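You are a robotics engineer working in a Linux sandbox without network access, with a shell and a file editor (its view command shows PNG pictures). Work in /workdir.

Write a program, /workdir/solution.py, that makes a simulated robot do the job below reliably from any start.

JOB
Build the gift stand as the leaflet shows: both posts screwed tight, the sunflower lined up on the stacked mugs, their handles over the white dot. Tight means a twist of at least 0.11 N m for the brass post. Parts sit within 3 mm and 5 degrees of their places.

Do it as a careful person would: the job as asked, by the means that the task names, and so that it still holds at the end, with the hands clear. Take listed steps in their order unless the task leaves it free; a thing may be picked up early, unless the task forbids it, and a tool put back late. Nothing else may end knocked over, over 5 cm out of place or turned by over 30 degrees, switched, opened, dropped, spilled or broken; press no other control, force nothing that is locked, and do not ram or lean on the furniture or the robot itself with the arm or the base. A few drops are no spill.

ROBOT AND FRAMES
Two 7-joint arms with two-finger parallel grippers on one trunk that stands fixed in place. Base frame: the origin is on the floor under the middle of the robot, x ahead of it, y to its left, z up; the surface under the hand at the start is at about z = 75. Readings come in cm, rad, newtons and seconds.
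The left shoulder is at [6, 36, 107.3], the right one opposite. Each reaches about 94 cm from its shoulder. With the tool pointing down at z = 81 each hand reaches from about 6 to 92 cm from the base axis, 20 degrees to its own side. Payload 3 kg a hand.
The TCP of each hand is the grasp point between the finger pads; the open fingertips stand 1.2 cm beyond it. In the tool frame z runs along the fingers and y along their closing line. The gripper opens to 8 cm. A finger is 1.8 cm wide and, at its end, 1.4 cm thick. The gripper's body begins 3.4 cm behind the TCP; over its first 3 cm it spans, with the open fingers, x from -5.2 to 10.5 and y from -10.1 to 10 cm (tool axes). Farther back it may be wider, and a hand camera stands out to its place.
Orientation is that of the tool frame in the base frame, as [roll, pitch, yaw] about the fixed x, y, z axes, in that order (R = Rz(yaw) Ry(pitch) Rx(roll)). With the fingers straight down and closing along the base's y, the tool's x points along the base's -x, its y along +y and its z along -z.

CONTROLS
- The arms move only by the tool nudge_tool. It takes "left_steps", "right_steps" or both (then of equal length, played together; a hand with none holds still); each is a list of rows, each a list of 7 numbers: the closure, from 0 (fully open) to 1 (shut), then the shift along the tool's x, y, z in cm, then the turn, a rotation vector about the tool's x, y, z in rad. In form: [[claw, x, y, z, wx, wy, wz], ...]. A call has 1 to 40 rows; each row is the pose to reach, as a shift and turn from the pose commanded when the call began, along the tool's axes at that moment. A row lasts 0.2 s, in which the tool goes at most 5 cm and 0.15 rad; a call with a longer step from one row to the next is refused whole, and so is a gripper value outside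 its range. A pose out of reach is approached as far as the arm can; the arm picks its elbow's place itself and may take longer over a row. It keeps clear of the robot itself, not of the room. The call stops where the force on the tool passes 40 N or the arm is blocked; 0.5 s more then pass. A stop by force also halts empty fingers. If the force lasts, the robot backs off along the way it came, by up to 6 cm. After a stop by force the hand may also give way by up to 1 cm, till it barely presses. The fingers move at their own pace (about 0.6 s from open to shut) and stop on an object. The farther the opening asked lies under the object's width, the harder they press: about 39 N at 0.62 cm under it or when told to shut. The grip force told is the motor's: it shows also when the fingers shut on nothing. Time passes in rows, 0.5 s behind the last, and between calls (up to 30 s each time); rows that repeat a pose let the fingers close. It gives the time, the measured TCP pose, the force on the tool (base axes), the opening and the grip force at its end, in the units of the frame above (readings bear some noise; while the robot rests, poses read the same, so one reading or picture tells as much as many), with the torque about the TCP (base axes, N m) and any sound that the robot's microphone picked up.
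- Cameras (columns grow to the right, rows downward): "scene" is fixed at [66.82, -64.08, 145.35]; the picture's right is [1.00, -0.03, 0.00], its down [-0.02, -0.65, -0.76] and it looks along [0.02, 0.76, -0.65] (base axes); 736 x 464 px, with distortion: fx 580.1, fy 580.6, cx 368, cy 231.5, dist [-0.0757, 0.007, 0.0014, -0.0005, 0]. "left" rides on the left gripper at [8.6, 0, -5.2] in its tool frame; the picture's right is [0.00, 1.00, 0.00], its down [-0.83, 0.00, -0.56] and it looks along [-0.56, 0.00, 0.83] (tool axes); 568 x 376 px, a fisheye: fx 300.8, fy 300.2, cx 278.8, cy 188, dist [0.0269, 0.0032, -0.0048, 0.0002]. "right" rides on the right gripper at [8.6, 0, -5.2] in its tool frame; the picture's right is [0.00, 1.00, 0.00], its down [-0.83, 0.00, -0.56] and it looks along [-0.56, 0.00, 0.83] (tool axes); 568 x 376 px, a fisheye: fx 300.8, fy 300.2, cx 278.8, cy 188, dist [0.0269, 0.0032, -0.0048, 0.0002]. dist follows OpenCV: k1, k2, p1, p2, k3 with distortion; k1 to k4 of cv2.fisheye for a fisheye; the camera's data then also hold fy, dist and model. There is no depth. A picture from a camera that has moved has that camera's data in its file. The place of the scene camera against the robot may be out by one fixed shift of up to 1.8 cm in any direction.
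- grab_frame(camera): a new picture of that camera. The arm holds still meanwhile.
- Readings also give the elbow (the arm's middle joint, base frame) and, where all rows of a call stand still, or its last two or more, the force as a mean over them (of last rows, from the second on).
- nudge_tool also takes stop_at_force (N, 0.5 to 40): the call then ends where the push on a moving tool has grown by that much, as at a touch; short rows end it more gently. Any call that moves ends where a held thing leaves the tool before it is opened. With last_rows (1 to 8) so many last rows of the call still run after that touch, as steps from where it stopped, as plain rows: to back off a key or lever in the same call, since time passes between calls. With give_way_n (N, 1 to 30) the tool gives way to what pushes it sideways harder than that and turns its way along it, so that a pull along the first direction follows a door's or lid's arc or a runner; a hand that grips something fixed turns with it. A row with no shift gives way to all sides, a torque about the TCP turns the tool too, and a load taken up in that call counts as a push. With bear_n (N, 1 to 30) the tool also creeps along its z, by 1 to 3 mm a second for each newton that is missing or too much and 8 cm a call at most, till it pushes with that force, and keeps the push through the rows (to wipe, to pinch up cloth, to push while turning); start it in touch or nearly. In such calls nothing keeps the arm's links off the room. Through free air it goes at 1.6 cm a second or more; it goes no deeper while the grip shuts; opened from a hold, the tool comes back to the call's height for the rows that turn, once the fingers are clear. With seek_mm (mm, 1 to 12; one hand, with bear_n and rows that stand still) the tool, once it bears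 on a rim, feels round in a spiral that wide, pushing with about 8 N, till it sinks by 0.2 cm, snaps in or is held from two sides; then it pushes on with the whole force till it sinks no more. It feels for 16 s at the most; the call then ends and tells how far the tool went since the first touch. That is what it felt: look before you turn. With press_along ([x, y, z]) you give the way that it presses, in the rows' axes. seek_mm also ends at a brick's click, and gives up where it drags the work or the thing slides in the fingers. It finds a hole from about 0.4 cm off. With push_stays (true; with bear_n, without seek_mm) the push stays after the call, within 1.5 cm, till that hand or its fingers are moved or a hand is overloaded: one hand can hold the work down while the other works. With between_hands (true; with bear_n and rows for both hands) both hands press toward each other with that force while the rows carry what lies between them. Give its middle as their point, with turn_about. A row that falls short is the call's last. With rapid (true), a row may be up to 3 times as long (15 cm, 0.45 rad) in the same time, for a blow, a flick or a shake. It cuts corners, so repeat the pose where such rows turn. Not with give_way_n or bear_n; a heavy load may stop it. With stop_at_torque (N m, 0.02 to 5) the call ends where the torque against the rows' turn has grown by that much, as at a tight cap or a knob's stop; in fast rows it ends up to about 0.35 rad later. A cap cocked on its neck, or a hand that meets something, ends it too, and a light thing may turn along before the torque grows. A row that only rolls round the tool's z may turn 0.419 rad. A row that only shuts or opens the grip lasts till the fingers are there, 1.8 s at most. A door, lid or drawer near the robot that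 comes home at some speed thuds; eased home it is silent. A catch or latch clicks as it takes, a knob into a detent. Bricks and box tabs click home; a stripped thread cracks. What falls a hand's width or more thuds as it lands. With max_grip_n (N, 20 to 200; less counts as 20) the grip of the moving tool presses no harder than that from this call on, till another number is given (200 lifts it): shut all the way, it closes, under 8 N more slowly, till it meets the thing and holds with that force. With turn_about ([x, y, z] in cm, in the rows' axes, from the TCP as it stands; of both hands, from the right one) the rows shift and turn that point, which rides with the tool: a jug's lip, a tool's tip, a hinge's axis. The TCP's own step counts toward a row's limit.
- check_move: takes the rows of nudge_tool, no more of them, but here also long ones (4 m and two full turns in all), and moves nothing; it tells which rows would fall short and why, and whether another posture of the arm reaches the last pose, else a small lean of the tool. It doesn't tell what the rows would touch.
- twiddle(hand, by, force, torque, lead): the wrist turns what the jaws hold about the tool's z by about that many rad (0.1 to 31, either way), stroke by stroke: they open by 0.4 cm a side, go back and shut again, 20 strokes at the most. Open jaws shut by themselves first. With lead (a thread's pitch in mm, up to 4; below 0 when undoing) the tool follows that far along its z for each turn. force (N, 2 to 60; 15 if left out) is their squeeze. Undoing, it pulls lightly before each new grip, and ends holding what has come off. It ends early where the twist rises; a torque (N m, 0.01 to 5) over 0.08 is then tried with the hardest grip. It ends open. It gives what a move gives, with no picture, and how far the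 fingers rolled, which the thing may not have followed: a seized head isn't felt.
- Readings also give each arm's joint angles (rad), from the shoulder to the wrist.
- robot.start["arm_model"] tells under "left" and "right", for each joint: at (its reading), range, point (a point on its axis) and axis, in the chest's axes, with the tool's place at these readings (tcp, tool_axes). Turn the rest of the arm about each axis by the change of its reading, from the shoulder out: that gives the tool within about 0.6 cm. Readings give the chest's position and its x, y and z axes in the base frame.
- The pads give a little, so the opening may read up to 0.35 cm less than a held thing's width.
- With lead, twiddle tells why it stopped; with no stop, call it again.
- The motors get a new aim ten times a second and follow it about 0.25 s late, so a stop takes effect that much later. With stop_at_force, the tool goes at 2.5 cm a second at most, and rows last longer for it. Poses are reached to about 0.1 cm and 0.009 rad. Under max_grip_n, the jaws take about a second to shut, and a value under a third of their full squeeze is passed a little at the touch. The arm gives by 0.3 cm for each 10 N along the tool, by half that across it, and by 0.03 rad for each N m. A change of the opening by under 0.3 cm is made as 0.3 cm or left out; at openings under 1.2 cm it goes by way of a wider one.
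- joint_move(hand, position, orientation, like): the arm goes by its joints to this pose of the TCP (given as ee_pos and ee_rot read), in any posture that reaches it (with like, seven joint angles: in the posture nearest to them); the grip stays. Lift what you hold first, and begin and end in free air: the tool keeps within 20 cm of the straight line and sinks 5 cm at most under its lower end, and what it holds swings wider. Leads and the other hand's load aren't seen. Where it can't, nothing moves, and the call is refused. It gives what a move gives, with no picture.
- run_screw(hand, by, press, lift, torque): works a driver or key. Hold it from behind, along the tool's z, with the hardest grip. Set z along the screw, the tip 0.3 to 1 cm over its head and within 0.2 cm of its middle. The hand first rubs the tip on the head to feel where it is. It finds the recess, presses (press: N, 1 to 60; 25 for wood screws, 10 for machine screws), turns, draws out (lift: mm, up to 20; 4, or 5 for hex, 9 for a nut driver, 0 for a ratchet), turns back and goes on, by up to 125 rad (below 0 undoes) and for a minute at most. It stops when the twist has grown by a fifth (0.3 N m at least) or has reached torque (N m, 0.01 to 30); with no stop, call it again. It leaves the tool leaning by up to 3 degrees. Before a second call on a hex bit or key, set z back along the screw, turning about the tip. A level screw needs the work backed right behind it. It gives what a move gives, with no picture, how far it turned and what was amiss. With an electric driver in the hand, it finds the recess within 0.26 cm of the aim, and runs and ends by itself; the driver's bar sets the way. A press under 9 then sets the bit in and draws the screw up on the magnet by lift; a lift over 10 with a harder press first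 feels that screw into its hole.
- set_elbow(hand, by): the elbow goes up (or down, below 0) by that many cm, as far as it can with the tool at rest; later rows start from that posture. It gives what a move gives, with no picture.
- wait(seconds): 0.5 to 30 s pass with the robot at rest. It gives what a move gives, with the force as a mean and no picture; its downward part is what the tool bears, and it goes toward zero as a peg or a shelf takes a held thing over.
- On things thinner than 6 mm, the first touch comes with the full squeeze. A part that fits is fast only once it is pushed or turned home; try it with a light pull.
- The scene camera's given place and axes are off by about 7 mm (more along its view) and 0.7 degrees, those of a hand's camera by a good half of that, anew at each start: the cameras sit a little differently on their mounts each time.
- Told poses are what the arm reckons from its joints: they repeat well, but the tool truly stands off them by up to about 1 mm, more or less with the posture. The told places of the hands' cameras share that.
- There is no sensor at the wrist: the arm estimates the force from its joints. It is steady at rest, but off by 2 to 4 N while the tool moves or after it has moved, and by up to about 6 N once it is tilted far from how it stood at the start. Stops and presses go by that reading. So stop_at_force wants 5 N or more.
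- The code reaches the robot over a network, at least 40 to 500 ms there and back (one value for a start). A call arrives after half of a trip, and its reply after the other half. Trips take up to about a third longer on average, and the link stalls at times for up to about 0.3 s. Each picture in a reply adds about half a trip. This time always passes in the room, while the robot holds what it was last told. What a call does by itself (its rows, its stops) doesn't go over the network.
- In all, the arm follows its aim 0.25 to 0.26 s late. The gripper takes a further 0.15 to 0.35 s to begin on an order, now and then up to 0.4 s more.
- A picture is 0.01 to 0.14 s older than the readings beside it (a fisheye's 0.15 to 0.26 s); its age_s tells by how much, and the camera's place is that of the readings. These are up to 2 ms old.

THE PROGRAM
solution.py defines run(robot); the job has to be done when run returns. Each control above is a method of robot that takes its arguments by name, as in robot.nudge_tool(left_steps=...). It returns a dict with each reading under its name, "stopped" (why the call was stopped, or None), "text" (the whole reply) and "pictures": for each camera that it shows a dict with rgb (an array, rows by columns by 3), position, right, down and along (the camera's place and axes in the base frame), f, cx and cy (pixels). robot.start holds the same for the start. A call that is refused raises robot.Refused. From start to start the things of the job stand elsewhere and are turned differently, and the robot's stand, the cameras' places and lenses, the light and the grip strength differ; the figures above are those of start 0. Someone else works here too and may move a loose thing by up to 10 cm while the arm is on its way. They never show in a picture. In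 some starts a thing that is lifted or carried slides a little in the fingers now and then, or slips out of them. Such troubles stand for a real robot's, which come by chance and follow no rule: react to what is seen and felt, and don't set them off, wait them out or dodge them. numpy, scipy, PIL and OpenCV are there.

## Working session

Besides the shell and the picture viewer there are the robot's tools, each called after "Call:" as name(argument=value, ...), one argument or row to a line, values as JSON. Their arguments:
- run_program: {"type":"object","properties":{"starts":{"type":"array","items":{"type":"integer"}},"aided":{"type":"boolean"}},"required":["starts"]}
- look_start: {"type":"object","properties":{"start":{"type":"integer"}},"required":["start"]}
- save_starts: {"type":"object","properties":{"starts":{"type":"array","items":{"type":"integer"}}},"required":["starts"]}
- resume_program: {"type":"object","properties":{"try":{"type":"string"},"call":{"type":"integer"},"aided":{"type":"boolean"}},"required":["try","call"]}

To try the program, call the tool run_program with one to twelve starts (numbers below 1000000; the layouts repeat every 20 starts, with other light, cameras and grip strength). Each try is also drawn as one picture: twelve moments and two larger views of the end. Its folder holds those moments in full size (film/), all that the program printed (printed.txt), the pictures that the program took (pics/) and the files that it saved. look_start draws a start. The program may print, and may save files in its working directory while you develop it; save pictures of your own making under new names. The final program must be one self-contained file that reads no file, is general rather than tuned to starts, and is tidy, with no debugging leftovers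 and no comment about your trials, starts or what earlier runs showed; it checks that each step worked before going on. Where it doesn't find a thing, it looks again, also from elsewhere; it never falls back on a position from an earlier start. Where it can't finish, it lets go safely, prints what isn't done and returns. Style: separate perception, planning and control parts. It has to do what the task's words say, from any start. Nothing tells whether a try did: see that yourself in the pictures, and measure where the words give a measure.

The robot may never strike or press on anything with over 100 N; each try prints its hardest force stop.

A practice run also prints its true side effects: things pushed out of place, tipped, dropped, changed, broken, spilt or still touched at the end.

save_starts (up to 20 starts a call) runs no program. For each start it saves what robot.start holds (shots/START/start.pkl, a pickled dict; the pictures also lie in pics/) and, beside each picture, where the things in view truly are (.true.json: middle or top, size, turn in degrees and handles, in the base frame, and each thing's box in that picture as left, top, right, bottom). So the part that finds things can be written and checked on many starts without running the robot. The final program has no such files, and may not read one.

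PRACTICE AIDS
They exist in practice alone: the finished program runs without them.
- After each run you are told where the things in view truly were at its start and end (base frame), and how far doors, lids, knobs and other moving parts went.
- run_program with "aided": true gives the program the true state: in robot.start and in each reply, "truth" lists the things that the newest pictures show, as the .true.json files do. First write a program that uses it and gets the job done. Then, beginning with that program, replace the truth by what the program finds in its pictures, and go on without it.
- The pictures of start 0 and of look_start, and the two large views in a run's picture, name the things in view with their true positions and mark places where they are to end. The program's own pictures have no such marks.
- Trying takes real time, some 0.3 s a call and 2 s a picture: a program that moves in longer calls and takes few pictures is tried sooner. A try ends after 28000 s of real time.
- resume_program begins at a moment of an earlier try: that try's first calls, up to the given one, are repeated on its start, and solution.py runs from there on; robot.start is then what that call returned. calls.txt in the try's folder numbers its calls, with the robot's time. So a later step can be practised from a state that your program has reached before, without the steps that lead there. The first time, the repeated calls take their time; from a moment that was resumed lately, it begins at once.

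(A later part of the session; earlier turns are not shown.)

```bash
cd /workdir; cat src/d_vision.py
```

```text
# ======================================================================================
# Perception: cameras, and fitting outlines to the edges in their pictures
# ======================================================================================

@dataclass(eq=False)
class Offset:
    """A small correction to a camera's told pose, in the camera's own axes."""
    frame: np.ndarray = field(default_factory=pose)


class View:
    """A picture, with the camera that took it and the things that may hide others in it.

    A hand's camera is placed by the pose of its tool, which is steadier than the place told with the picture.
    """

    def __init__(self, picture, tool, mount, arms, things):
        self.picture, self.tool = picture, tool
        self.lens = [picture[key] for key in ("model", "f", "fy", "cx", "cy", "dist")]
        axes = Rotation.from_matrix(np.transpose([picture["right"], picture["down"], picture["along"]]))
        self.told = pose(picture["position"], axes.as_matrix()) if tool is None else tool @ CAMERA
        self.mount, self.offset, self.arms, self.things, self.grains = mount, Offset(), arms, things, {}
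        self.image = cv2.GaussianBlur(np.asarray(picture["rgb"], np.float32) / 255, (0, 0), 0.6)

    @property
    def frame(self):
        return self.told @ self.mount.frame @ self.offset.frame

    @property
    def eye(self):
        return self.frame[:3, 3]

    def project(self, points):
        model, fx, fy, cx, cy, k = self.lens
        x, y, z = np.moveaxis(apply(inverse(self.frame), points), -1, 0)
        if model == "fisheye":
            radius = np.hypot(x, y) + 1e-9
            angle = np.minimum(np.arctan2(radius, z), 1.5)
            scale = angle * np.polyval([*k[3::-1], 1], angle ** 2) / radius
            u, v = x * scale, y * scale
        else:
            x, y = (np.clip(side / np.maximum(z, 1e-3), -1.5, 1.5) for side in (x, y))
            square = x * x + y * y
            scale = np.polyval([k[4], k[1], k[0], 1], square)
            u = x * scale + 2 * k[2] * x * y + k[3] * (square + 2 * x * x)
            v = y * scale + 2 * k[3] * x * y + k[2] * (square + 2 * y * y)
        return np.stack([fx * u + cx, fy * v + cy], -1)

    def inside(self, pixels, margin=3):
        size = np.array(self.image.shape[1::-1])
        return np.all((pixels > margin) & (pixels < size - 1 - margin), axis=-1)

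    def sees(self, points, name=None):
        seen = self.inside(self.project(points))
        for thing in (*self.arms, *self.things.values()):
            if thing.name != name and seen.any():
                seen &= ~thing.hides(self.eye, points)
        return seen

    def sample(self, pixels, image=None):
        return cv2.remap(self.image if image is None else image, pixels.astype(np.float32), None,
                         cv2.INTER_LINEAR, borderMode=cv2.BORDER_REPLICATE)


@dataclass
class Trace:
    """The visible contour points of a thing in a view. The normals are a pixel long, or longer at close range."""
    points: np.ndarray
    pixels: np.ndarray
    normals: np.ndarray
    contrast: np.ndarray
    rows: np.ndarray


def trace(view, thing):
    rows = moved(thing.shape.outline, thing.frame)
    sight, tangents = unit(rows["centre"] - view.eye), rows["tangent"]
    across = np.cross(tangents, sight)
    facing = np.sum(unit(across) * rows["outward"], 1)
    sides = unit(across) * (np.where(facing < 0, -1, 1) * rows["flip"])[:, None]
    points = rows["centre"] + sides * rows["radius"][:, None]
    seen = (np.linalg.norm(across, axis=1) > 0.08) & view.sees(points + 0.08 * sides, thing.name)
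    seen &= ~thing.hides(view.eye, points + 0.05 * sides)
    seen &= (np.abs(facing) > 0.15) | ~rows["outward"].any(1)
    seen &= (np.sum(rows["face"] * sight, 1) < -0.15) | ~rows["face"].any(1)
    points, tangents, sides = points[seen], tangents[seen], sides[seen]
    pixels = view.project(points)
    normals = unit(view.project(points + 0.01 * tangents) - pixels) @ [[0, 1], [-1, 0]]
    normals *= np.sign(np.sum(normals * (view.project(points + 0.01 * sides) - pixels), 1))[:, None]
    normals *= np.maximum(1, SHAPE_ERROR * view.lens[1] / np.linalg.norm(points - view.eye, axis=1))[:, None]
    return Trace(points, pixels, normals, rows["contrast"][seen], np.flatnonzero(seen))


def strength(change, contrast):
    """How well a change of colour per pixel, from outside to inside, suits the contrast."""
    return np.where(contrast.any(-1), np.sum(change * contrast, -1), np.linalg.norm(change, axis=-1))


def nearest_edges(view, traced, reach):
    """For each contour point: how many normals outward its edge lies, and how clear that is (0 to 1)."""
    steps = np.arange(-reach - 1.0, reach + 1.01, 0.5)
    colours = view.sample(traced.pixels[:, None] + steps[:, None] * traced.normals[:, None])
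    slope = strength(colours[:, :-2] - colours[:, 2:], traced.contrast[:, None])
    before, here, after = slope[:, :-2], slope[:, 1:-1], slope[:, 2:]
    peaks = (here >= before) & (here > after) & (here > FAINTEST_EDGE)
    best = np.argmax(peaks * here * np.exp(-(steps[2:-2] / reach) ** 2), axis=1)
    before, here, after, found = (a[np.arange(len(best)), best] for a in (before, here, after, peaks))
    shift = 0.25 * (after - before) / np.maximum(2 * here - before - after, 1e-6)
    return (steps[2:-2][best] + shift) * found, found * np.minimum(here / CLEAR_EDGE, 1)


FAINTEST_EDGE, CLEAR_EDGE = 0.012, 0.04
EDGE_NOISE, SHAPE_ERROR = 1.0, 0.055


def twist(values):
    return pose(values[:3], rot(values[3:]))


def leverage(pull, points, frame):
    """How the points' image distances change as they move with a frame, in that frame's axes."""
    turn = frame[:3, :3]
    return np.hstack([pull @ turn, np.cross(points - frame[:3, 3], pull) @ turn])


def fit(pairs, freedoms, reaches=(4, 3, 2, 2, 2)):
    """Moves things and camera offsets until the outlines of the (view, thing) pairs meet their edges.

    freedoms gives, for each thing or offset that may move, the twists by which it is uncertain.
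    """
    starts = {item: item.frame.copy() for item in freedoms}
    slots = {item: slice(6 * i, 6 * i + 6) for i, item in enumerate(freedoms)}
    values = np.zeros(6 * len(freedoms))
    for reach in reaches:
        normal, drift = np.eye(len(values)), -values
        for view, thing in pairs:
            traced = trace(view, thing)
            if not len(traced.points):
                continue
            misses, clarity = nearest_edges(view, traced, reach)
            shifts = view.project(traced.points[:, None] + 0.01 * np.eye(3)) - traced.pixels[:, None]
            pull = dot(shifts, traced.normals[:, None]) / (0.01 * dot(traced.normals, traced.normals))[:, None]
            rows = np.zeros((len(pull), len(values)))
            for item in (*thing.bearers(), view.mount, view.offset):
                if item in slots:
                    sign, frame = (1, item.frame) if isinstance(item, Thing) else (-1, view.frame)
                    rows[:, slots[item]] = sign * leverage(pull, traced.points, frame) @ freedoms[item]
            weights = clarity / (1 + (misses / (0.15 * reach ** 1.7)) ** 2) / EDGE_NOISE ** 2
            normal += rows.T @ (rows * weights[:, None])
            drift += rows.T @ (weights * misses)
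        values += np.linalg.solve(normal, drift)
        for item, start in starts.items():
            item.frame = start @ twist(freedoms[item] @ values[slots[item]])


def freedom(shifts, turns, about=None):
    """Uncertainties along and about the axes of a pose, which is given in the item's own frame."""
    about = pose() if about is None else about
    axes = about[:3, :3]
    return np.block([[axes * shifts, np.cross(about[:3, 3], axes.T).T * turns], [0 * axes, axes * turns]])


def on_level(frame, shift=0.5, turn=0.1, tilt=0.0):
    """The freedom of a thing that rests on a level surface."""
    return freedom((shift, shift, 0.01), (tilt, tilt, turn), pose(rotation=frame[:3, :3].T))


def hits(views, thing, reach=2):
    """For each visible point of a thing's outline: how surely it lies on an edge."""
    found = [np.zeros(0)]
    for view in views:
        traced = trace(view, thing)
        if len(traced.points):
            misses, clarity = nearest_edges(view, traced, reach)
            found.append(clarity * (np.abs(misses) < 0.45 * reach))
    return np.concatenate(found)


def support(views, thing):
    """The share of a thing's visible outline that lies on an edge."""
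    found = hits(views, thing)
    return found.sum() / max(len(found), 20)


def belief(views, *things):
    """Like the support, but about a half for things of which little can be seen."""
    found = np.concatenate([hits(views, thing) for thing in things])
    return (found.sum() + 10) / (len(found) + 20)


def evidence(views, thing):
    """How many more of a thing's visible outline points lie on an edge than would by chance."""
    return np.sum(hits(views, thing) - 0.4)


def refitted(views, thing, loose, reaches=(6, 4, 3, 2, 2, 2)):
    fit([(view, thing) for view in views], {thing: loose}, reaches)
    return thing


def contest(views, part, rivals):
    """Gives a part the first rival's pose, unless the views clearly favour another's; tells the belief in it."""
    scores = [evidence(views, rival) for rival in rivals]
    scores[0] += 4 + 0.1 * abs(scores[0])
    part.frame = rivals[np.argmax(scores)].frame
    return belief(views, part)


def edge_directions(view):
    """Which way the edges run, as doubled angles, in the picture without the lens's distortion; and its extent."""
    across, down = (np.arange(-half, half + 1) / view.lens[1] for half in FLAT_HALF)
    pixels = np.float32([view.project(apply(view.frame, np.outer(across, X) + row * Y + Z)) for row in down])
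    flat, inside = view.sample(pixels), view.inside(pixels)[..., None]
    gx, gy = (cv2.Sobel(flat, -1, *order, scale=1 / 8) for order in ((1, 0), (0, 1)))
    doubled = np.stack([dot(gy, gy) - dot(gx, gx), -2 * dot(gx, gy)], -1)
    doubled *= inside / (np.linalg.norm(doubled, axis=-1, keepdims=True) + (CLEAR_EDGE / 2) ** 2)
    return np.int8(127 * np.dstack([doubled, inside]))


def grain(view, blur):
    """A view's edge directions, spread by a blur, with 127 standing for 1."""
    if not view.grains:
        view.grains[0] = edge_directions(view)
    if blur not in view.grains:
        spread = cv2.GaussianBlur(np.float32(view.grains[0][..., :2]), (0, 0), blur) * ((1 + 0.3 * blur) / 127)
        view.grains[blur] = np.dstack([np.int8(np.rint(127 * np.tanh(spread))), view.grains[0][..., 2]])
    return view.grains[blur]


FLAT_HALF, BATCH = (470, 300), 16000


def sight_terms(rows, back):
    """Affine maps from a shift in a camera's axes to each row's place, direction in the picture and facing."""
    rows = moved(rows, back)
    factors = np.zeros((6, len(rows), 3))
    factors[:3], factors[5] = np.eye(3)[:, None], rows["face"]
    factors[3:5] = rows["tangent"].T[:2, :, None] * Z - rows["tangent"][:, 2:] * np.eye(3)[:2, None]
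    return np.ascontiguousarray(np.dstack([factors, dot(factors, rows["centre"])]).transpose(0, 2, 1), np.float32)


def agreement(views, shape, frames, shifts, step):
    """For each frame moved by each shift: how well the pictures' edges run along the shape's outline."""
    outline = shape.outline[::(len(shape.outline) // (40 if len(shifts) > 500 or step > 0.5 else 100)) | 1]
    rows = np.concatenate([moved(outline, frame) for frame in frames])
    side, mean = np.float32(rows["radius"] * rows["flip"]), np.ones(len(outline), np.float32) / len(outline) / 127
    scores, witnesses = np.zeros((2, len(shifts), len(frames)))
    size = 1 + BATCH // len(rows)
    for view in views:
        focal, back = np.float32(view.lens[1]), inverse(view.frame)
        range_ = np.linalg.norm(frames[0][:3, 3] + shifts.mean(0) - view.eye)
        edges = grain(view, max(1, round(0.6 * step * float(focal) / range_)))
        moves, terms = np.float32(np.c_[shifts @ back[:3, :3].T, np.ones(len(shifts))]), sight_terms(rows, back)
        for batch in (slice(start, start + size) for start in range(0, len(shifts), size)):
            x, y, z, dx, dy, facing = moves[batch] @ terms
            square, scale = dx * dx + dy * dy + 1e-9, focal / np.maximum(z, 0.1)
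            if side.any():
                aside = side / np.sqrt(square)
                x, y = x - aside * dy, y + aside * dx
            found = cv2.remap(edges, x * scale + FLAT_HALF[0], y * scale + FLAT_HALF[1], cv2.INTER_NEAREST)
            match = (found[..., 0] * (dx * dx - dy * dy) + found[..., 1] * (2 * dx * dy)) * (facing <= 0) / square
            for total, values in ((scores, match), (witnesses, np.float32(found[..., 2]))):
                total[batch] += (values.reshape(-1, len(mean)) @ mean).reshape(-1, len(frames))
    return (scores / np.sqrt(witnesses + 0.5)).T


def lattice(reach, step, a=X, b=Y):
    """Shifts along two directions, as far as the reach (one number, or one for each direction)."""
    u, v = np.meshgrid(*(np.arange(-(far // step), far // step + 1) * step for far in np.broadcast_to(reach, 2)))
    return u.reshape(-1, 1) * a + v.reshape(-1, 1) * b


def spins(frame, span, step, axis=Z, centre=None):
    centre = frame[:3, 3] if centre is None else centre
    return [turned(frame, axis * angle, centre) for angle in np.arange(-(span // step), span // step + 1) * step]


def guesses(views, shape, frames, shifts, step):
    """Yields poses that lie apart, as (agreement, pose), the best agreeing first."""
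    scores = agreement(views, shape, frames, shifts, step)
    best = scores.max(0)
    while best.max() > -np.inf:
        index = np.argmax(best)
        yield best[index], shifted(frames[np.argmax(scores[:, index])], shifts[index])
        best[np.linalg.norm(shifts - shifts[index], axis=1) < 1.6 * step] = -np.inf
```

```bash
cd /workdir; cat src/e_scene.py
```

```text
# ======================================================================================
# Perception: finding the kit
# ======================================================================================

TABLE_GUESS = np.array([76.0, 0.0, 75.0])
TABLE_REACH = (24, 42)
MOUNT_FREEDOM = freedom((0.4, 0.4, 0.8), 0.01)
SCENE_FREEDOM = freedom(1.0, 0.012)
POSE_FREEDOM = freedom(0.06, 0.001)


def sweep(views, shape, frame, reach, span, step):
    """Guesses for a thing that rests within a reach and a turn of a pose."""
    frames = spins(frame, span, min(0.25, (step + step ** 2) / shape.radius))
    return guesses(views, shape, frames, lattice(reach, step), step)


def settled(views, thing, tilt=0.0):
    return refitted(views, thing, on_level(thing.frame, tilt=tilt), (4, 3, 2, 2, 2))


def settle(views, thing, tilt=0.0):
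    return support(views, settled(views, thing, tilt))


def candidates(views, thing, reach, span=np.pi, count=6):
    """Where the pictures may show a thing around its resting pose, as (support, thing), the best first."""
    others = surface_of(other for other in views[0].things.values() if other.name != thing.name)

    def free(frame, reach, span, step):
        return (guess for guess in sweep(views, thing.shape, frame, reach, span, step)
                if separation(thing.at(guess[1]), others, 0) > -0.75)

    pool = list(itertools.islice(free(thing.frame, reach, span, 0.8), 10 * count))
    for nearby, keep in ((1.3, 3 * count), (3.5, count)):
        finer = [next(free(frame, nearby, min(span, 1.5 / thing.shape.radius), 0.25), (-1, frame))
                 for _, frame in pool]
        pool = []
        for guess in best_first(finer):
            if len(pool) < keep and all(gap(guess[1], frame)[0] > 1 for _, frame in pool):
                pool.append(guess)
    found = [thing.at(frame) for _, frame in pool]
    return best_first([(settle(views, other), other) for other in found])


def hue_of(views, mug):
    """The hue of a mug's inner wall, in degrees."""
    wall = apply(mug.frame, circle((0, 0, 4.0), 4.6, 24)["centre"])
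    colours = []
    for view in views:
        seen = view.sees(wall, mug.name) & (np.sum((apply(mug.frame, 4 * Z) - wall) * (view.eye - wall), 1) > 0)
        colours += list(view.sample(view.project(wall)[None])[0][seen])
    return cv2.cvtColor(np.float32([[np.median(colours or [ANY], axis=0)]]), cv2.COLOR_RGB2HSV)[0, 0, 0]


def find_handle(views, mug):
    """Turns a mug about its axis if its handle shows better elsewhere; one that should show and doesn't counts less."""
    def merit(frame):
        return np.sum(hits(views, Thing(mug.name, HANDLE, frame), 3) - 0.55) + 2 * (gap(frame, mug.frame)[1] < 0.01)

    mug.frame = max(spins(mug.frame, np.pi, 0.05, mug.frame[:3, 2]), key=merit)


def find_base(views):
    return candidates(views, Thing("base", BASE, upright(TABLE_GUESS + BASE_HEIGHT * Z)), TABLE_REACH)[0][1]


def calibrate(views, base):
    """Fits the hand cameras' mounts and the base to the base's and the finger pads' edges; tells whether they fit."""
    mounts = {view.mount: MOUNT_FREEDOM for view in views}
    pads = [(View(view.picture, view.tool, view.mount, [], {}), Thing("pads", PADS, view.tool)) for view in views]
    base.frame = next(sweep(views, BASE, base.frame, 4, 0.1, 0.6))[1]
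    pairs = [(view, base) for view in views]
    fit(pairs, {**mounts, base: on_level(base.frame)}, (14, 14, 12, 10, 8, 6, 5, 4, 3))
    loose = {**mounts, base: freedom(1, (0.001, 0.001, 0.05)), **{view.offset: POSE_FREEDOM for view in views}}
    fit(pairs, loose, (3, 2, 2))
    for view in views:
        view.offset.frame = pose()
    fit(pairs + pads, loose, (8, 6, 5, 4, 3, 2, 2, 2))
    if support(views, base) > 0.6:
        return True
    for item in (*mounts, *(view.offset for view in views)):
        item.frame = pose()
    return False


def assembly(carrier, things):
    """One shape for things that keep their places about a carrier."""
    back = inverse(carrier.frame)
    return Shape(carrier.shape.solids, *(moved(thing.shape.outline, back @ thing.frame) for thing in things))


def calibrate_fixed(view):
    """Fits the fixed camera's mount to the things that the hands' cameras have found."""
    base, things = view.things["base"], view.things.values()
    seen = next(sweep([view], assembly(base, things), base.frame, 6, 0.02, 0.3))[1][:3, 3]
    shift, sight = base.position - seen, unit(seen - view.eye)
    view.mount.frame = pose((shift - sight * np.dot(shift, sight)) @ view.told[:3, :3])
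    fit([(view, thing) for thing in things], {view.mount: SCENE_FREEDOM}, (6, 5, 4, 4, 3, 3, 2, 2))


def find_rack(views, things, name, middle):
    """Adds a rack, and those of its missing parts that show in it."""
    shape, kind, part_shape, places = RACKS[name]
    if name not in things:
        filled = Shape(shape.solids, shape.outline, *(moved(part_shape.outline[::3], pose(at)) for at in places))
        score, rack = candidates(views, Thing(name, filled, middle), TABLE_REACH, np.pi / 2)[0]
        if score < 0.4:
            return
        things[name] = Thing(name, shape, rack.frame)
    missing = [part for part in (f"{kind} {n + 1}" for n in range(len(places))) if part not in things]
    frames = [things[name].frame @ pose(at) for at in places]
    frames = [frame for frame in frames
              if all(gap(frame, other.frame)[0] > 1 for other in things.values() if other.shape is part_shape)]
    if missing:
        parts = [Thing(f"place {n}", part_shape, frame) for n, frame in enumerate(frames)]
        things.update({part.name: part for part in parts})
        scores = [settle(views, part, 0.03) for part in parts]
        for part in parts:
            del things[part.name]
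        shown = [part for score, part in zip(scores, parts) if score > max(0.3, sorted(scores)[-len(missing)] - 1e-6)]
        for part, found in zip(missing, shown):
            things[part] = Thing(part, part_shape, found.frame)
            things[part].ride(things[name])


def mugs_near(views, mug, reach):
    """The mugs that show around a resting pose, as (support, mug) named by their hues, the best first."""
    found = []
    for score, other in candidates(views, mug, reach, 0):
        if score > 0.3:
            find_handle(views, other)
        score, hue = settle(views, other), hue_of(views, other)
        other.name = min(MUG_HUES, key=lambda name: abs(wrap(hue - MUG_HUES[name], 360)))
        found.append((score, other))
    return best_first(found)


def bars_near(views, frame, table, reach):
    """Where the bar may lie around a pose, on the table or on its rest, as (support, bar), the best first."""
    frames = [shifted(frame, (table + height - frame[2, 3]) * Z) for height in (0, 1.2)]
    return best_first([found for at in frames for found in candidates(views, Thing("bar", BAR, at), reach, np.pi / 2)])


def find_kit(views, things):
    """Adds what the views show of the kit and is not yet among the things; the base must be there."""
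    base = things["base"]
    table = base.position[2] - BASE_HEIGHT
    middle = upright([*TABLE_GUESS[:2], table])
    for name in RACKS:
        find_rack(views, things, name, middle)
    if not all(name in things for name in MUG_HUES):
        for score, mug in mugs_near(views, Thing("mug", MUG, middle), TABLE_REACH):
            if score > 0.5:
                things.setdefault(mug.name, mug)
    if "bar" not in things:
        score, bar = bars_near(views, middle, table, TABLE_REACH)[0]
        if score > 0.7:
            things["bar"] = bar
    if "rest" not in things:
        score, rest = candidates(views, Thing("rest", BAR_REST, middle), TABLE_REACH)[0]
        if score > 0.8:
            things["rest"] = rest
        elif "bar" in things and things["bar"].position[2] > table + 0.6:
            things["rest"] = Thing("rest", Shape([block(6, 16, -1.2, 0)]), things["bar"].frame)
    if "leaflet" not in things:
        behind = pose(base.position + [18, 0, -BASE_HEIGHT], rot(Y * LEAFLET_LEAN))
        score, leaflet = candidates(views, Thing("leaflet", LEAFLET, behind), (10, 20), 0.35)[0]
        if score > 0.5:
            things["leaflet"] = leaflet


# ======================================================================================
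# Perception: keeping track of what was found. Each function tells how well the views bear its result out.
# ======================================================================================

# For parts that cannot turn in their seats: the leans to try, and how uncertain each is about the part's axes.
SEAT_PLAY = {POST: ([0.1 * X, 0.1 * Y], (0.02, 0.02, 0.001)),
             COASTER: ([0.055 * X, 0.11 * X], (0.03, 0.005, 0.01)),
             BAR: ([0.1 * Y, 0.05 * X], (0.01, 0.02, 0.01))}


def track_carrier(views, carrier):
    """Refits the base, a rack or the bar with what it carries, and brings the other views in line with the first."""
    if carrier.carrier:
        score = track_carrier(views, carrier.carrier)
        refitted(views, carrier, freedom(0.1, 0.005), (3, 2, 2))
        return score
    group = [thing for thing in views[0].things.values() if carrier in thing.bearers()]

    def refit(frame):
        carrier.frame = frame
        loose = {carrier: freedom((0.3, 0.3, 0.05), (0.0005, 0.0005, 0.02)),
                 **{view.offset: freedom(0.15, 0.001) for view in views[1:]}}
        fit([(view, thing) for view in views for thing in group], loose, (8, 6, 4, 3, 2, 2))
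        carrier.frame = upright(carrier.position, yaw_of(carrier.frame))
        return belief(views, *group), carrier.frame

    score, frame = refit(carrier.frame)
    if score < 0.4:
        elsewhere = itertools.islice(sweep(views, assembly(carrier, group), frame, 11, 0.6, 0.5), 3)
        other = best_first([refit(guess) for _, guess in elsewhere])[0]
        score, frame = other if other[0] > 0.6 else refit(frame)
    carrier.frame = frame
    return score


def track_resting(views, part):
    """Refits a part that rests on the table, near where it is thought to be."""
    start = part.frame
    nearby = itertools.islice(sweep(views, part.shape, start, 1.5, 0.2 * (part.shape is not MUG), 0.15), 3)
    contest(views, part, [settled(views, part.at(frame)) for frame in (start, *(guess for _, guess in nearby))])
    if part.shape is MUG and gap(start, part.frame)[0] > 0.4:
        find_handle(views, part)
    return settle(views, part)


def track_held(views, part):
    """Refits a part in the fingers of the hand that took the first view, where it may have slid."""
    tool = views[0].tool

    def rival(frame, shift, turn):
        loose = freedom((shift, 0.08, shift), (0.015, turn, 0.015), inverse(frame) @ tool)
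        return refitted(views, part.at(frame), loose)

    frames = spins(part.frame, 0.7, 0.25 / part.shape.radius, tool[:3, 1], tool[:3, 3])
    slid = guesses(views, part.shape, frames, lattice(2.5, 0.2, tool[:3, 0], tool[:3, 2]), 0.2)
    rivals = [rival(frame, 0.3, 0.05) for _, frame in itertools.islice(slid, 4)]
    return contest(views, part, [rival(part.frame, 0.08, 0.01), *rivals])


def track_seated(views, part, seat):
    """Refits a part that should have the pose of its seat, but may lean or still be where it was last seen."""
    turns, looseness = SEAT_PLAY.get(part.shape, ([0.1 * X, 0.1 * Y, 0.2 * Z], (0.02, 0.02, 0.1)))
    askew = [seat @ pose(rotation=rot(sign * turn)) for turn in turns for sign in (1, -1)]
    rivals = [refitted(views, part.at(frame), freedom(0.12, looseness)) for frame in (seat, part.frame, *askew)]
    return contest(views, part, [*rivals, part.at(seat)] if part.shape is COASTER else [part.at(seat), *rivals])
```

```bash
cd /workdir; cat src/f_arm.py src/h_control.py
```

```text
# ======================================================================================
# Planning: what the arms reach, and ways that keep clear of things
# ======================================================================================

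UPPER_ARM, FOREARM, FOREARM_SKEW = 32.66, 39.28, 12.1 * DEG
FLANGE_BACK, WRIST_OFFSET, LINK_RADIUS = 20.7, 8.8, 6.0
ROLL_MIDDLE, ROLL_RANGE, SWIVEL_RANGE = 45 * DEG, 164 * DEG, 150 * DEG
TRAVEL_MARGINS, MARGIN_SLOPES = np.array([1.5, 6.0]), np.array([0.1, 0.4])
SLIDE_ROOM = 2.0


@dataclass
class Posture:
    """An arm's posture with the elbow up. Its ease is 1 well within the arm's limits and 0 at one."""
    flange: np.ndarray
    wrist: np.ndarray
    elbow: np.ndarray
    roll: np.ndarray
    ease: np.ndarray


@dataclass(frozen=True)
class Arm:
    """Rolls count about the tool's z, toward the side on which the last joint has more travel."""
    side: str
    sign: int

    @property
    def shoulder(self):
        return np.array([6, 36 * self.sign, 107.3])

    def posture(self, tools):
        fingers = tools[..., :3, 2]
        flange = tools[..., :3, 3] - FLANGE_BACK * fingers
        forearm = unit(flange - self.shoulder) - 0.2 * Z
        for _ in range(4):
            outward = unit(forearm - dot(forearm, fingers)[..., None] * fingers)
            wrist = flange - WRIST_OFFSET * outward
            stretch, ahead = np.linalg.norm(wrist - self.shoulder, axis=-1), unit(wrist - self.shoulder)
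            up = unit(Z - ahead[..., 2:] * ahead)
            cosine = (stretch ** 2 + FOREARM ** 2 - UPPER_ARM ** 2) / (2 * stretch * FOREARM)
            rise = np.arccos(np.minimum(cosine, 1))[..., None]
            forearm = ahead * np.cos(rise + FOREARM_SKEW) - up * np.sin(rise + FOREARM_SKEW)
        elbow = wrist - FOREARM * (ahead * np.cos(rise) - up * np.sin(rise))
        roll = np.arctan2(dot(outward, tools[..., :3, 1]), -dot(outward, tools[..., :3, 0]))
        roll = wrap(self.sign * roll - ROLL_MIDDLE)
        bend = np.arccos(np.clip(dot(forearm, fingers), -1, 1))
        swivel = np.arccos(np.clip(dot(unit(np.cross(forearm, fingers)), np.cross(up, ahead)), -1, 1))
        ease = np.minimum.reduce([(UPPER_ARM + FOREARM - stretch) / 2.5, (ROLL_RANGE - np.abs(roll)) / 0.4,
                                  (bend - 0.1) / 0.45, (SWIVEL_RANGE - swivel) / 0.4, np.ones_like(bend)])
        return Posture(flange, wrist, elbow, roll + ROLL_MIDDLE, ease)

    def parts(self, tool, opening):
        """The hand and the links behind it, as things."""
        posture = self.posture(tool)
        links = [(posture.flange, posture.wrist), (posture.wrist, posture.elbow)]
        return [Thing("arm", hand_shape(round(opening, 1)), tool),
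                *(Thing("arm", shape, pose(start, rot(swing(Z, end - start))))
                  for shape, (start, end) in zip(LINKS, links))]

    def unrolled(self, position, lean):
        azimuth = np.arctan2(*(position - self.shoulder)[1::-1])
        return rot([*lean, 0]) @ rot(Z * azimuth) @ TOOL_DOWN

    def coordinates(self, tool):
        """Position, lean and roll: straight lines in these keep the last joint within its travel."""
        lean = swing(-Z, tool[:3, 2])[:2]
        roll = self.sign * yaw_of(self.unrolled(tool[:3, 3], lean).T @ tool[:3, :3])
        joint = self.posture(tool).roll
        return np.r_[tool[:3, 3], lean, joint + wrap(roll - joint)]

    def leg(self, start, end, step, turn):
        """Poses from one (left out) to another, no further apart than a step and a turn."""
        first, last = self.coordinates(start), self.coordinates(end)
        count = max(1, int(np.ceil(gap(start, end)[0] / step)))
        while True:
            poses = [pose(at[:3], self.unrolled(at[:3], at[3:5]) @ rot(Z * self.sign * at[5]))
                     for at in np.linspace(first, last, count + 1)]
            widest = max(gap(a, b)[1] for a, b in zip(poses, poses[1:]))
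            if widest <= turn:
                return poses[1:]
            count = int(count * widest / turn) + 1


ARMS = [Arm("left", 1), Arm("right", -1)]
LINKS = [Shape([rod(2 * LINK_RADIUS - 1, -4, WRIST_OFFSET + 4)]), Shape([rod(2 * LINK_RADIUS, -4, FOREARM)])]


class Room:
    """The table's height and the things on it that the arms must keep clear of."""

    def __init__(self, table, things):
        self.table, self.points = table, surface_of(things)

    def area(self):
        """The polygon that the things' feet span, which is surely table."""
        return cv2.convexHull(np.float32(self.points[self.points[:, 2] < self.table + 1, :2]))[:, 0]

    def margins(self, arm, tool, opening, load=None):
        """How far an arm and its load, should that slide down, are from the things, and how high over the table."""
        parts = arm.parts(tool, opening)
        if load:
            parts += [load.at(shifted(tool @ load.local, -sag * Z)) for sag in (0, SLIDE_ROOM)]
        height = min(apply(part.frame, part.shape.corners)[:, 2].min() for part in parts) - self.table
        return np.array([min(separation(part, self.points) for part in parts), height])

    def clearance(self, arm, tool, opening):
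        return min(self.margins(arm, tool, opening) * (1, 4))


def detours(arm, tool):
    back = unit((arm.shoulder - tool[:3, 3]) * (1, 1, 0))
    return [shifted(tool, back * far + Z * high) for far in (0, 7, 15) for high in (0, 4, 9, 15, 22)]


def routes(room, arm, start, end, opening, load=None):
    """Yields lists of waypoints from one tool pose to another, the shortest clear one first."""
    ends = [(tool, room.margins(arm, tool, opening, load)) for tool in (start, end)]
    nodes = detours(arm, start) + detours(arm, end)
    last = len(nodes) // 2

    def passable(tool, share):
        need = np.min([TRAVEL_MARGINS, *(have - 0.25 + MARGIN_SLOPES * gap(tool, at)[0] for at, have in ends)], 0)
        return (arm.posture(tool).ease > -0.25
                and np.all(room.margins(arm, tool, opening, load) > np.minimum(need, share * need)))

    @lru_cache(None)
    def clear(first, second, share):
        return first == second or all(passable(tool, share)
                                      for tool in arm.leg(nodes[first], nodes[second], 1.5, 0.12)[::-1])

    def length(chain):
        return sum(gap(nodes[a], nodes[b])[0] + (a != b) for a, b in zip(chain, chain[1:]))

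    chains = sorted(((0, out, back, last) for out in range(last) for back in range(last, len(nodes))), key=length)
    for share in (1.0, 0.4):
        for _, out, back, _ in chains:
            if clear(0, out, share) and clear(back, last, share) and clear(out, back, share):
                yield [nodes[index] for index in dict.fromkeys((out, back, last)) if index]


# ======================================================================================
# Control: one hand
# ======================================================================================

MOST_ROWS, WIDEST_TURN = 40, 2.0
TRAVEL_STEP, TRAVEL_TURN = 3.0, 0.12
TOUCH_FORCE = 6.0
LEAST_PLAY = 0.08
STROKE_STEP, THREAD_TURNS, TIGHT_TWIST = 7.5 * DEG, 4, 0.13
GIVE = 0.02


class Mishap(Exception):
    """A step went wrong in a way that looking again and trying again may put right."""

    def __init__(self, what, lost=None):
        super().__init__(what)
        self.lost = lost


class Hand:
    """Moves an arm by tool poses in the base frame, and keeps its latest readings.

    aim is the commanded pose, frame the measured one, and load the part that it holds.
    """

    def __init__(self, robot, arm):
        self.robot, self.arm, self.mount = robot, arm, Offset()
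        self.load, self.load_width, self.opening = None, 0.0, FULL_OPENING
        self.read(robot.start)
        self.aim = self.frame

    def read(self, reply):
        position, angles, self.force, self.torque, self.width = (
            reply[f"{self.arm.side}_{name}"] for name in ("ee_pos", "ee_rot", "force", "wrist_torque", "grip_width"))
        self.frame = pose(position, Rotation.from_euler("xyz", angles).as_matrix())
        self.stopped = reply.get("stopped")

    def parts(self, tool=None):
        return self.arm.parts(self.frame if tool is None else tool, self.width)

    def rows(self, poses, openings):
        """The poses as rows for the robot, with turns that grow on past half a revolution."""
        rows, turn = [], np.zeros(3)
        for step, opening in zip(inverse(self.aim) @ np.array(poses), openings):
            short = rotvec_of(step)
            turn = min(short, short - 2 * np.pi * unit(short), key=lambda other: np.linalg.norm(other - turn))
            rows.append([1 - opening / FULL_OPENING, *step[:3, 3].tolist(), *turn.tolist()])
        return {f"{self.arm.side}_steps": rows}

    def play(self, poses, openings=None, **options):
        """Goes through the poses; tells whether the last one was reached without a stop."""
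        openings = openings or [self.opening] * len(poses)
        while poses:
            chunk = list(itertools.takewhile(lambda tool: gap(self.aim, tool)[1] < WIDEST_TURN, poses[:MOST_ROWS]))
            poses, widths, openings = poses[len(chunk):], openings[:len(chunk)], openings[len(chunk):]
            self.read(self.robot.nudge_tool(**self.rows(chunk, widths), **options))
            self.aim = self.reached([self.aim, *chunk]) if self.stopped else chunk[-1]
            self.opening = widths[-1]
            self.check_load()
            distance, angle = gap(self.aim, self.frame)
            if distance > 0.6 or angle > 0.05:
                self.aim = self.frame
                return False
            if self.stopped:
                return False
        return True

    def check_load(self):
        if self.load and (self.width < self.load_width / 2 or "left the tool" in (self.stopped or "")):
            part = self.load
            self.unload()
            raise Mishap(f"the {part.name} slipped out of the fingers", lost=part)

    def take(self, part, grasp):
        """Notes a part as held by a grasp, with the fingers having centred it along their closing line."""
        miss = inverse(part.frame @ grasp.tool) @ self.frame
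        held = grasp.tool @ pose(miss[:3, 3] * (1, 0, 1), rot(rotvec_of(miss) * Y))
        self.load, self.load_width, part.carrier, part.local = part, self.width, self, inverse(held)

    def unload(self):
        if self.load:
            self.load.ride(None)
        self.load = None

    def reached(self, path):
        """The pose on a path that is nearest to the measured one, which is what a stop leaves commanded."""
        poses = [between(a, b, share) for a, b in zip(path, path[1:]) for share in np.linspace(0, 1, 11)]
        return min(poses, key=lambda tool: np.dot(gap(tool, self.frame), (1, 10)))

    def rest(self):
        """Lets the arm come to rest, and brings the aim toward the pose that is then measured."""
        self.read(self.robot.wait(seconds=0.8))
        self.aim = between(self.aim, self.frame, 0.3)
        self.check_load()

    def grip(self, opening):
        if opening != self.opening:
            self.play([self.aim], [opening])

    def release(self, opening, retreat):
        self.unload()
        self.grip(opening)
        self.slide(shifted(self.aim, retreat), force=10.0)

    def wrench(self):
        """The level force on the tool and the torque about the vertical, at rest."""
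        self.read(self.robot.wait(seconds=0.5))
        return np.r_[self.force[:2], self.torque[2]]

    def bear(self, poses, force, **options):
        """Goes through poses while bearing down with a force."""
        self.play(poses, bear_n=force, press_along=(-Z @ self.aim[:3, :3]).tolist(), **options)
        self.aim = self.frame

    def slide(self, goal, step=0.5, force=None):
        """Goes straight to a pose, or until the push has grown by a force; tells whether it got there."""
        distance, angle = gap(self.aim, goal)
        count = int(max(distance / step, angle / (0.1 * min(step, 1)))) + 1
        poses = [between(self.aim, goal, share) for share in np.linspace(0, 1, count + 1)[1:]]
        return self.play(poses, **({"stop_at_force": force} if force else {}))

    def lower(self, goal, seat):
        """Lowers the load into a seat, whose heights count from a tool pose; tells whether it went in."""
        def seated():
            return self.frame[2, 3] - goal[2, 3] < seat.rest + 0.22

        heights = [seat.rim + 0.4]
        while heights[-1] > seat.last:
            sliding = seat.rest + 0.6 < heights[-1] < seat.rim - 0.4
            heights.append(max(heights[-1] - (0.3 if sliding else 0.1), seat.last))
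        path = [shifted(goal, height * Z) for height in heights]
        if self.slide(path[0], 0.4, TOUCH_FORCE) and self.play(path[1:], stop_at_force=TOUCH_FORCE):
            return True
        if not seated() and seat.play < LEAST_PLAY and self.frame[2, 3] < path[0][2, 3]:
            self.bear([self.aim] * 2, 8.0, seek_mm=2)
        return seated()

    def set_down(self, table):
        height = apply(self.load.frame, self.load.shape.corners)[:, 2].min() - table
        self.slide(shifted(self.aim, -height * Z), 0.4, TOUCH_FORCE)
        self.release(min(self.width + 1, FULL_OPENING), STAND_OFF * Z)

    def drag(self, drag):
        """Bears with the shut fingertips on a thing, draws it along, and rises off it."""
        self.slide(shifted(drag.tool, 0.5 * Z), 0.5, TOUCH_FORCE)
        self.slide(shifted(drag.tool, -0.5 * Z), 0.1, TOUCH_FORCE)
        shares = np.linspace(0, 1, min(MOST_ROWS, int(np.linalg.norm(drag.shift) / 0.25)))
        self.bear([shifted(self.aim, share * drag.shift) for share in shares], TOUCH_FORCE)
        self.slide(shifted(self.aim, STAND_OFF * Z))

    def stroke(self, path, steps, grasp):
        """Turns a post by some steps of a path and lets go; gives the push and the twist that it bore back."""
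        behind = min(range(len(path)), key=lambda index: gap(path[index], self.aim)[1])
        shut = [*path[:steps + 1], path[steps]]
        done = self.play([*path[behind::-1], *shut], [grasp.release] * (behind + 1) + [0.0] * len(shut))
        if not done or abs(self.width - grasp.width) > 0.5:
            raise Mishap("a stroke on the post went wrong")
        held = self.wrench()
        self.grip(grasp.release)
        return held - self.wrench()

    def tighten(self, path, grasp):
        """Screws in a post by strokes along a path of poses, a stroke step apart; tells whether it got tight.

        The path follows the post's push, so as to stay on its axis. Once the post is home, the fingers slip on it.
        """
        longest, felt = len(path) - 1, 0
        running = [longest] * round(THREAD_TURNS * 2 * np.pi / STROKE_STEP / longest)
        tightening = [max(2, min(longest, 8) - count % 4) for count in range(24)]
        for count, steps in enumerate(running + tightening, 1 - len(running)):
            *push, twist = self.stroke(path, steps, grasp)
            path = [shifted(tool, GIVE * np.r_[push, 0]) for tool in path]
            felt += count > 0 and twist > TIGHT_TWIST
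            if felt >= 2 and count >= 3:
                return True
        return False

    def along(self, waypoints):
        legs = zip([self.aim, *waypoints], waypoints)
        return [tool for start, end in legs for tool in (*self.arm.leg(start, end, TRAVEL_STEP, TRAVEL_TURN), end)]

    def reaches(self, poses):
        rows = self.rows(poses[::-(len(poses) // MOST_ROWS + 1)][::-1], itertools.repeat(self.opening))
        return "fall short" not in self.robot.check_move(**rows)["text"]

    def travel(self, goal, room):
        """Goes to a pose by a way that keeps clear of the room."""
        ways = routes(room, self.arm, self.aim, goal, self.width, self.load)
        paths = (self.along(waypoints) for waypoints in itertools.islice(ways, 8))
        path = next(filter(self.reaches, paths), None)
        if not path:
            raise Mishap(f"the {self.arm.side} arm has no clear way")
        if not self.play(path):
            raise Mishap(f"the {self.arm.side} arm was stopped on its way")
```

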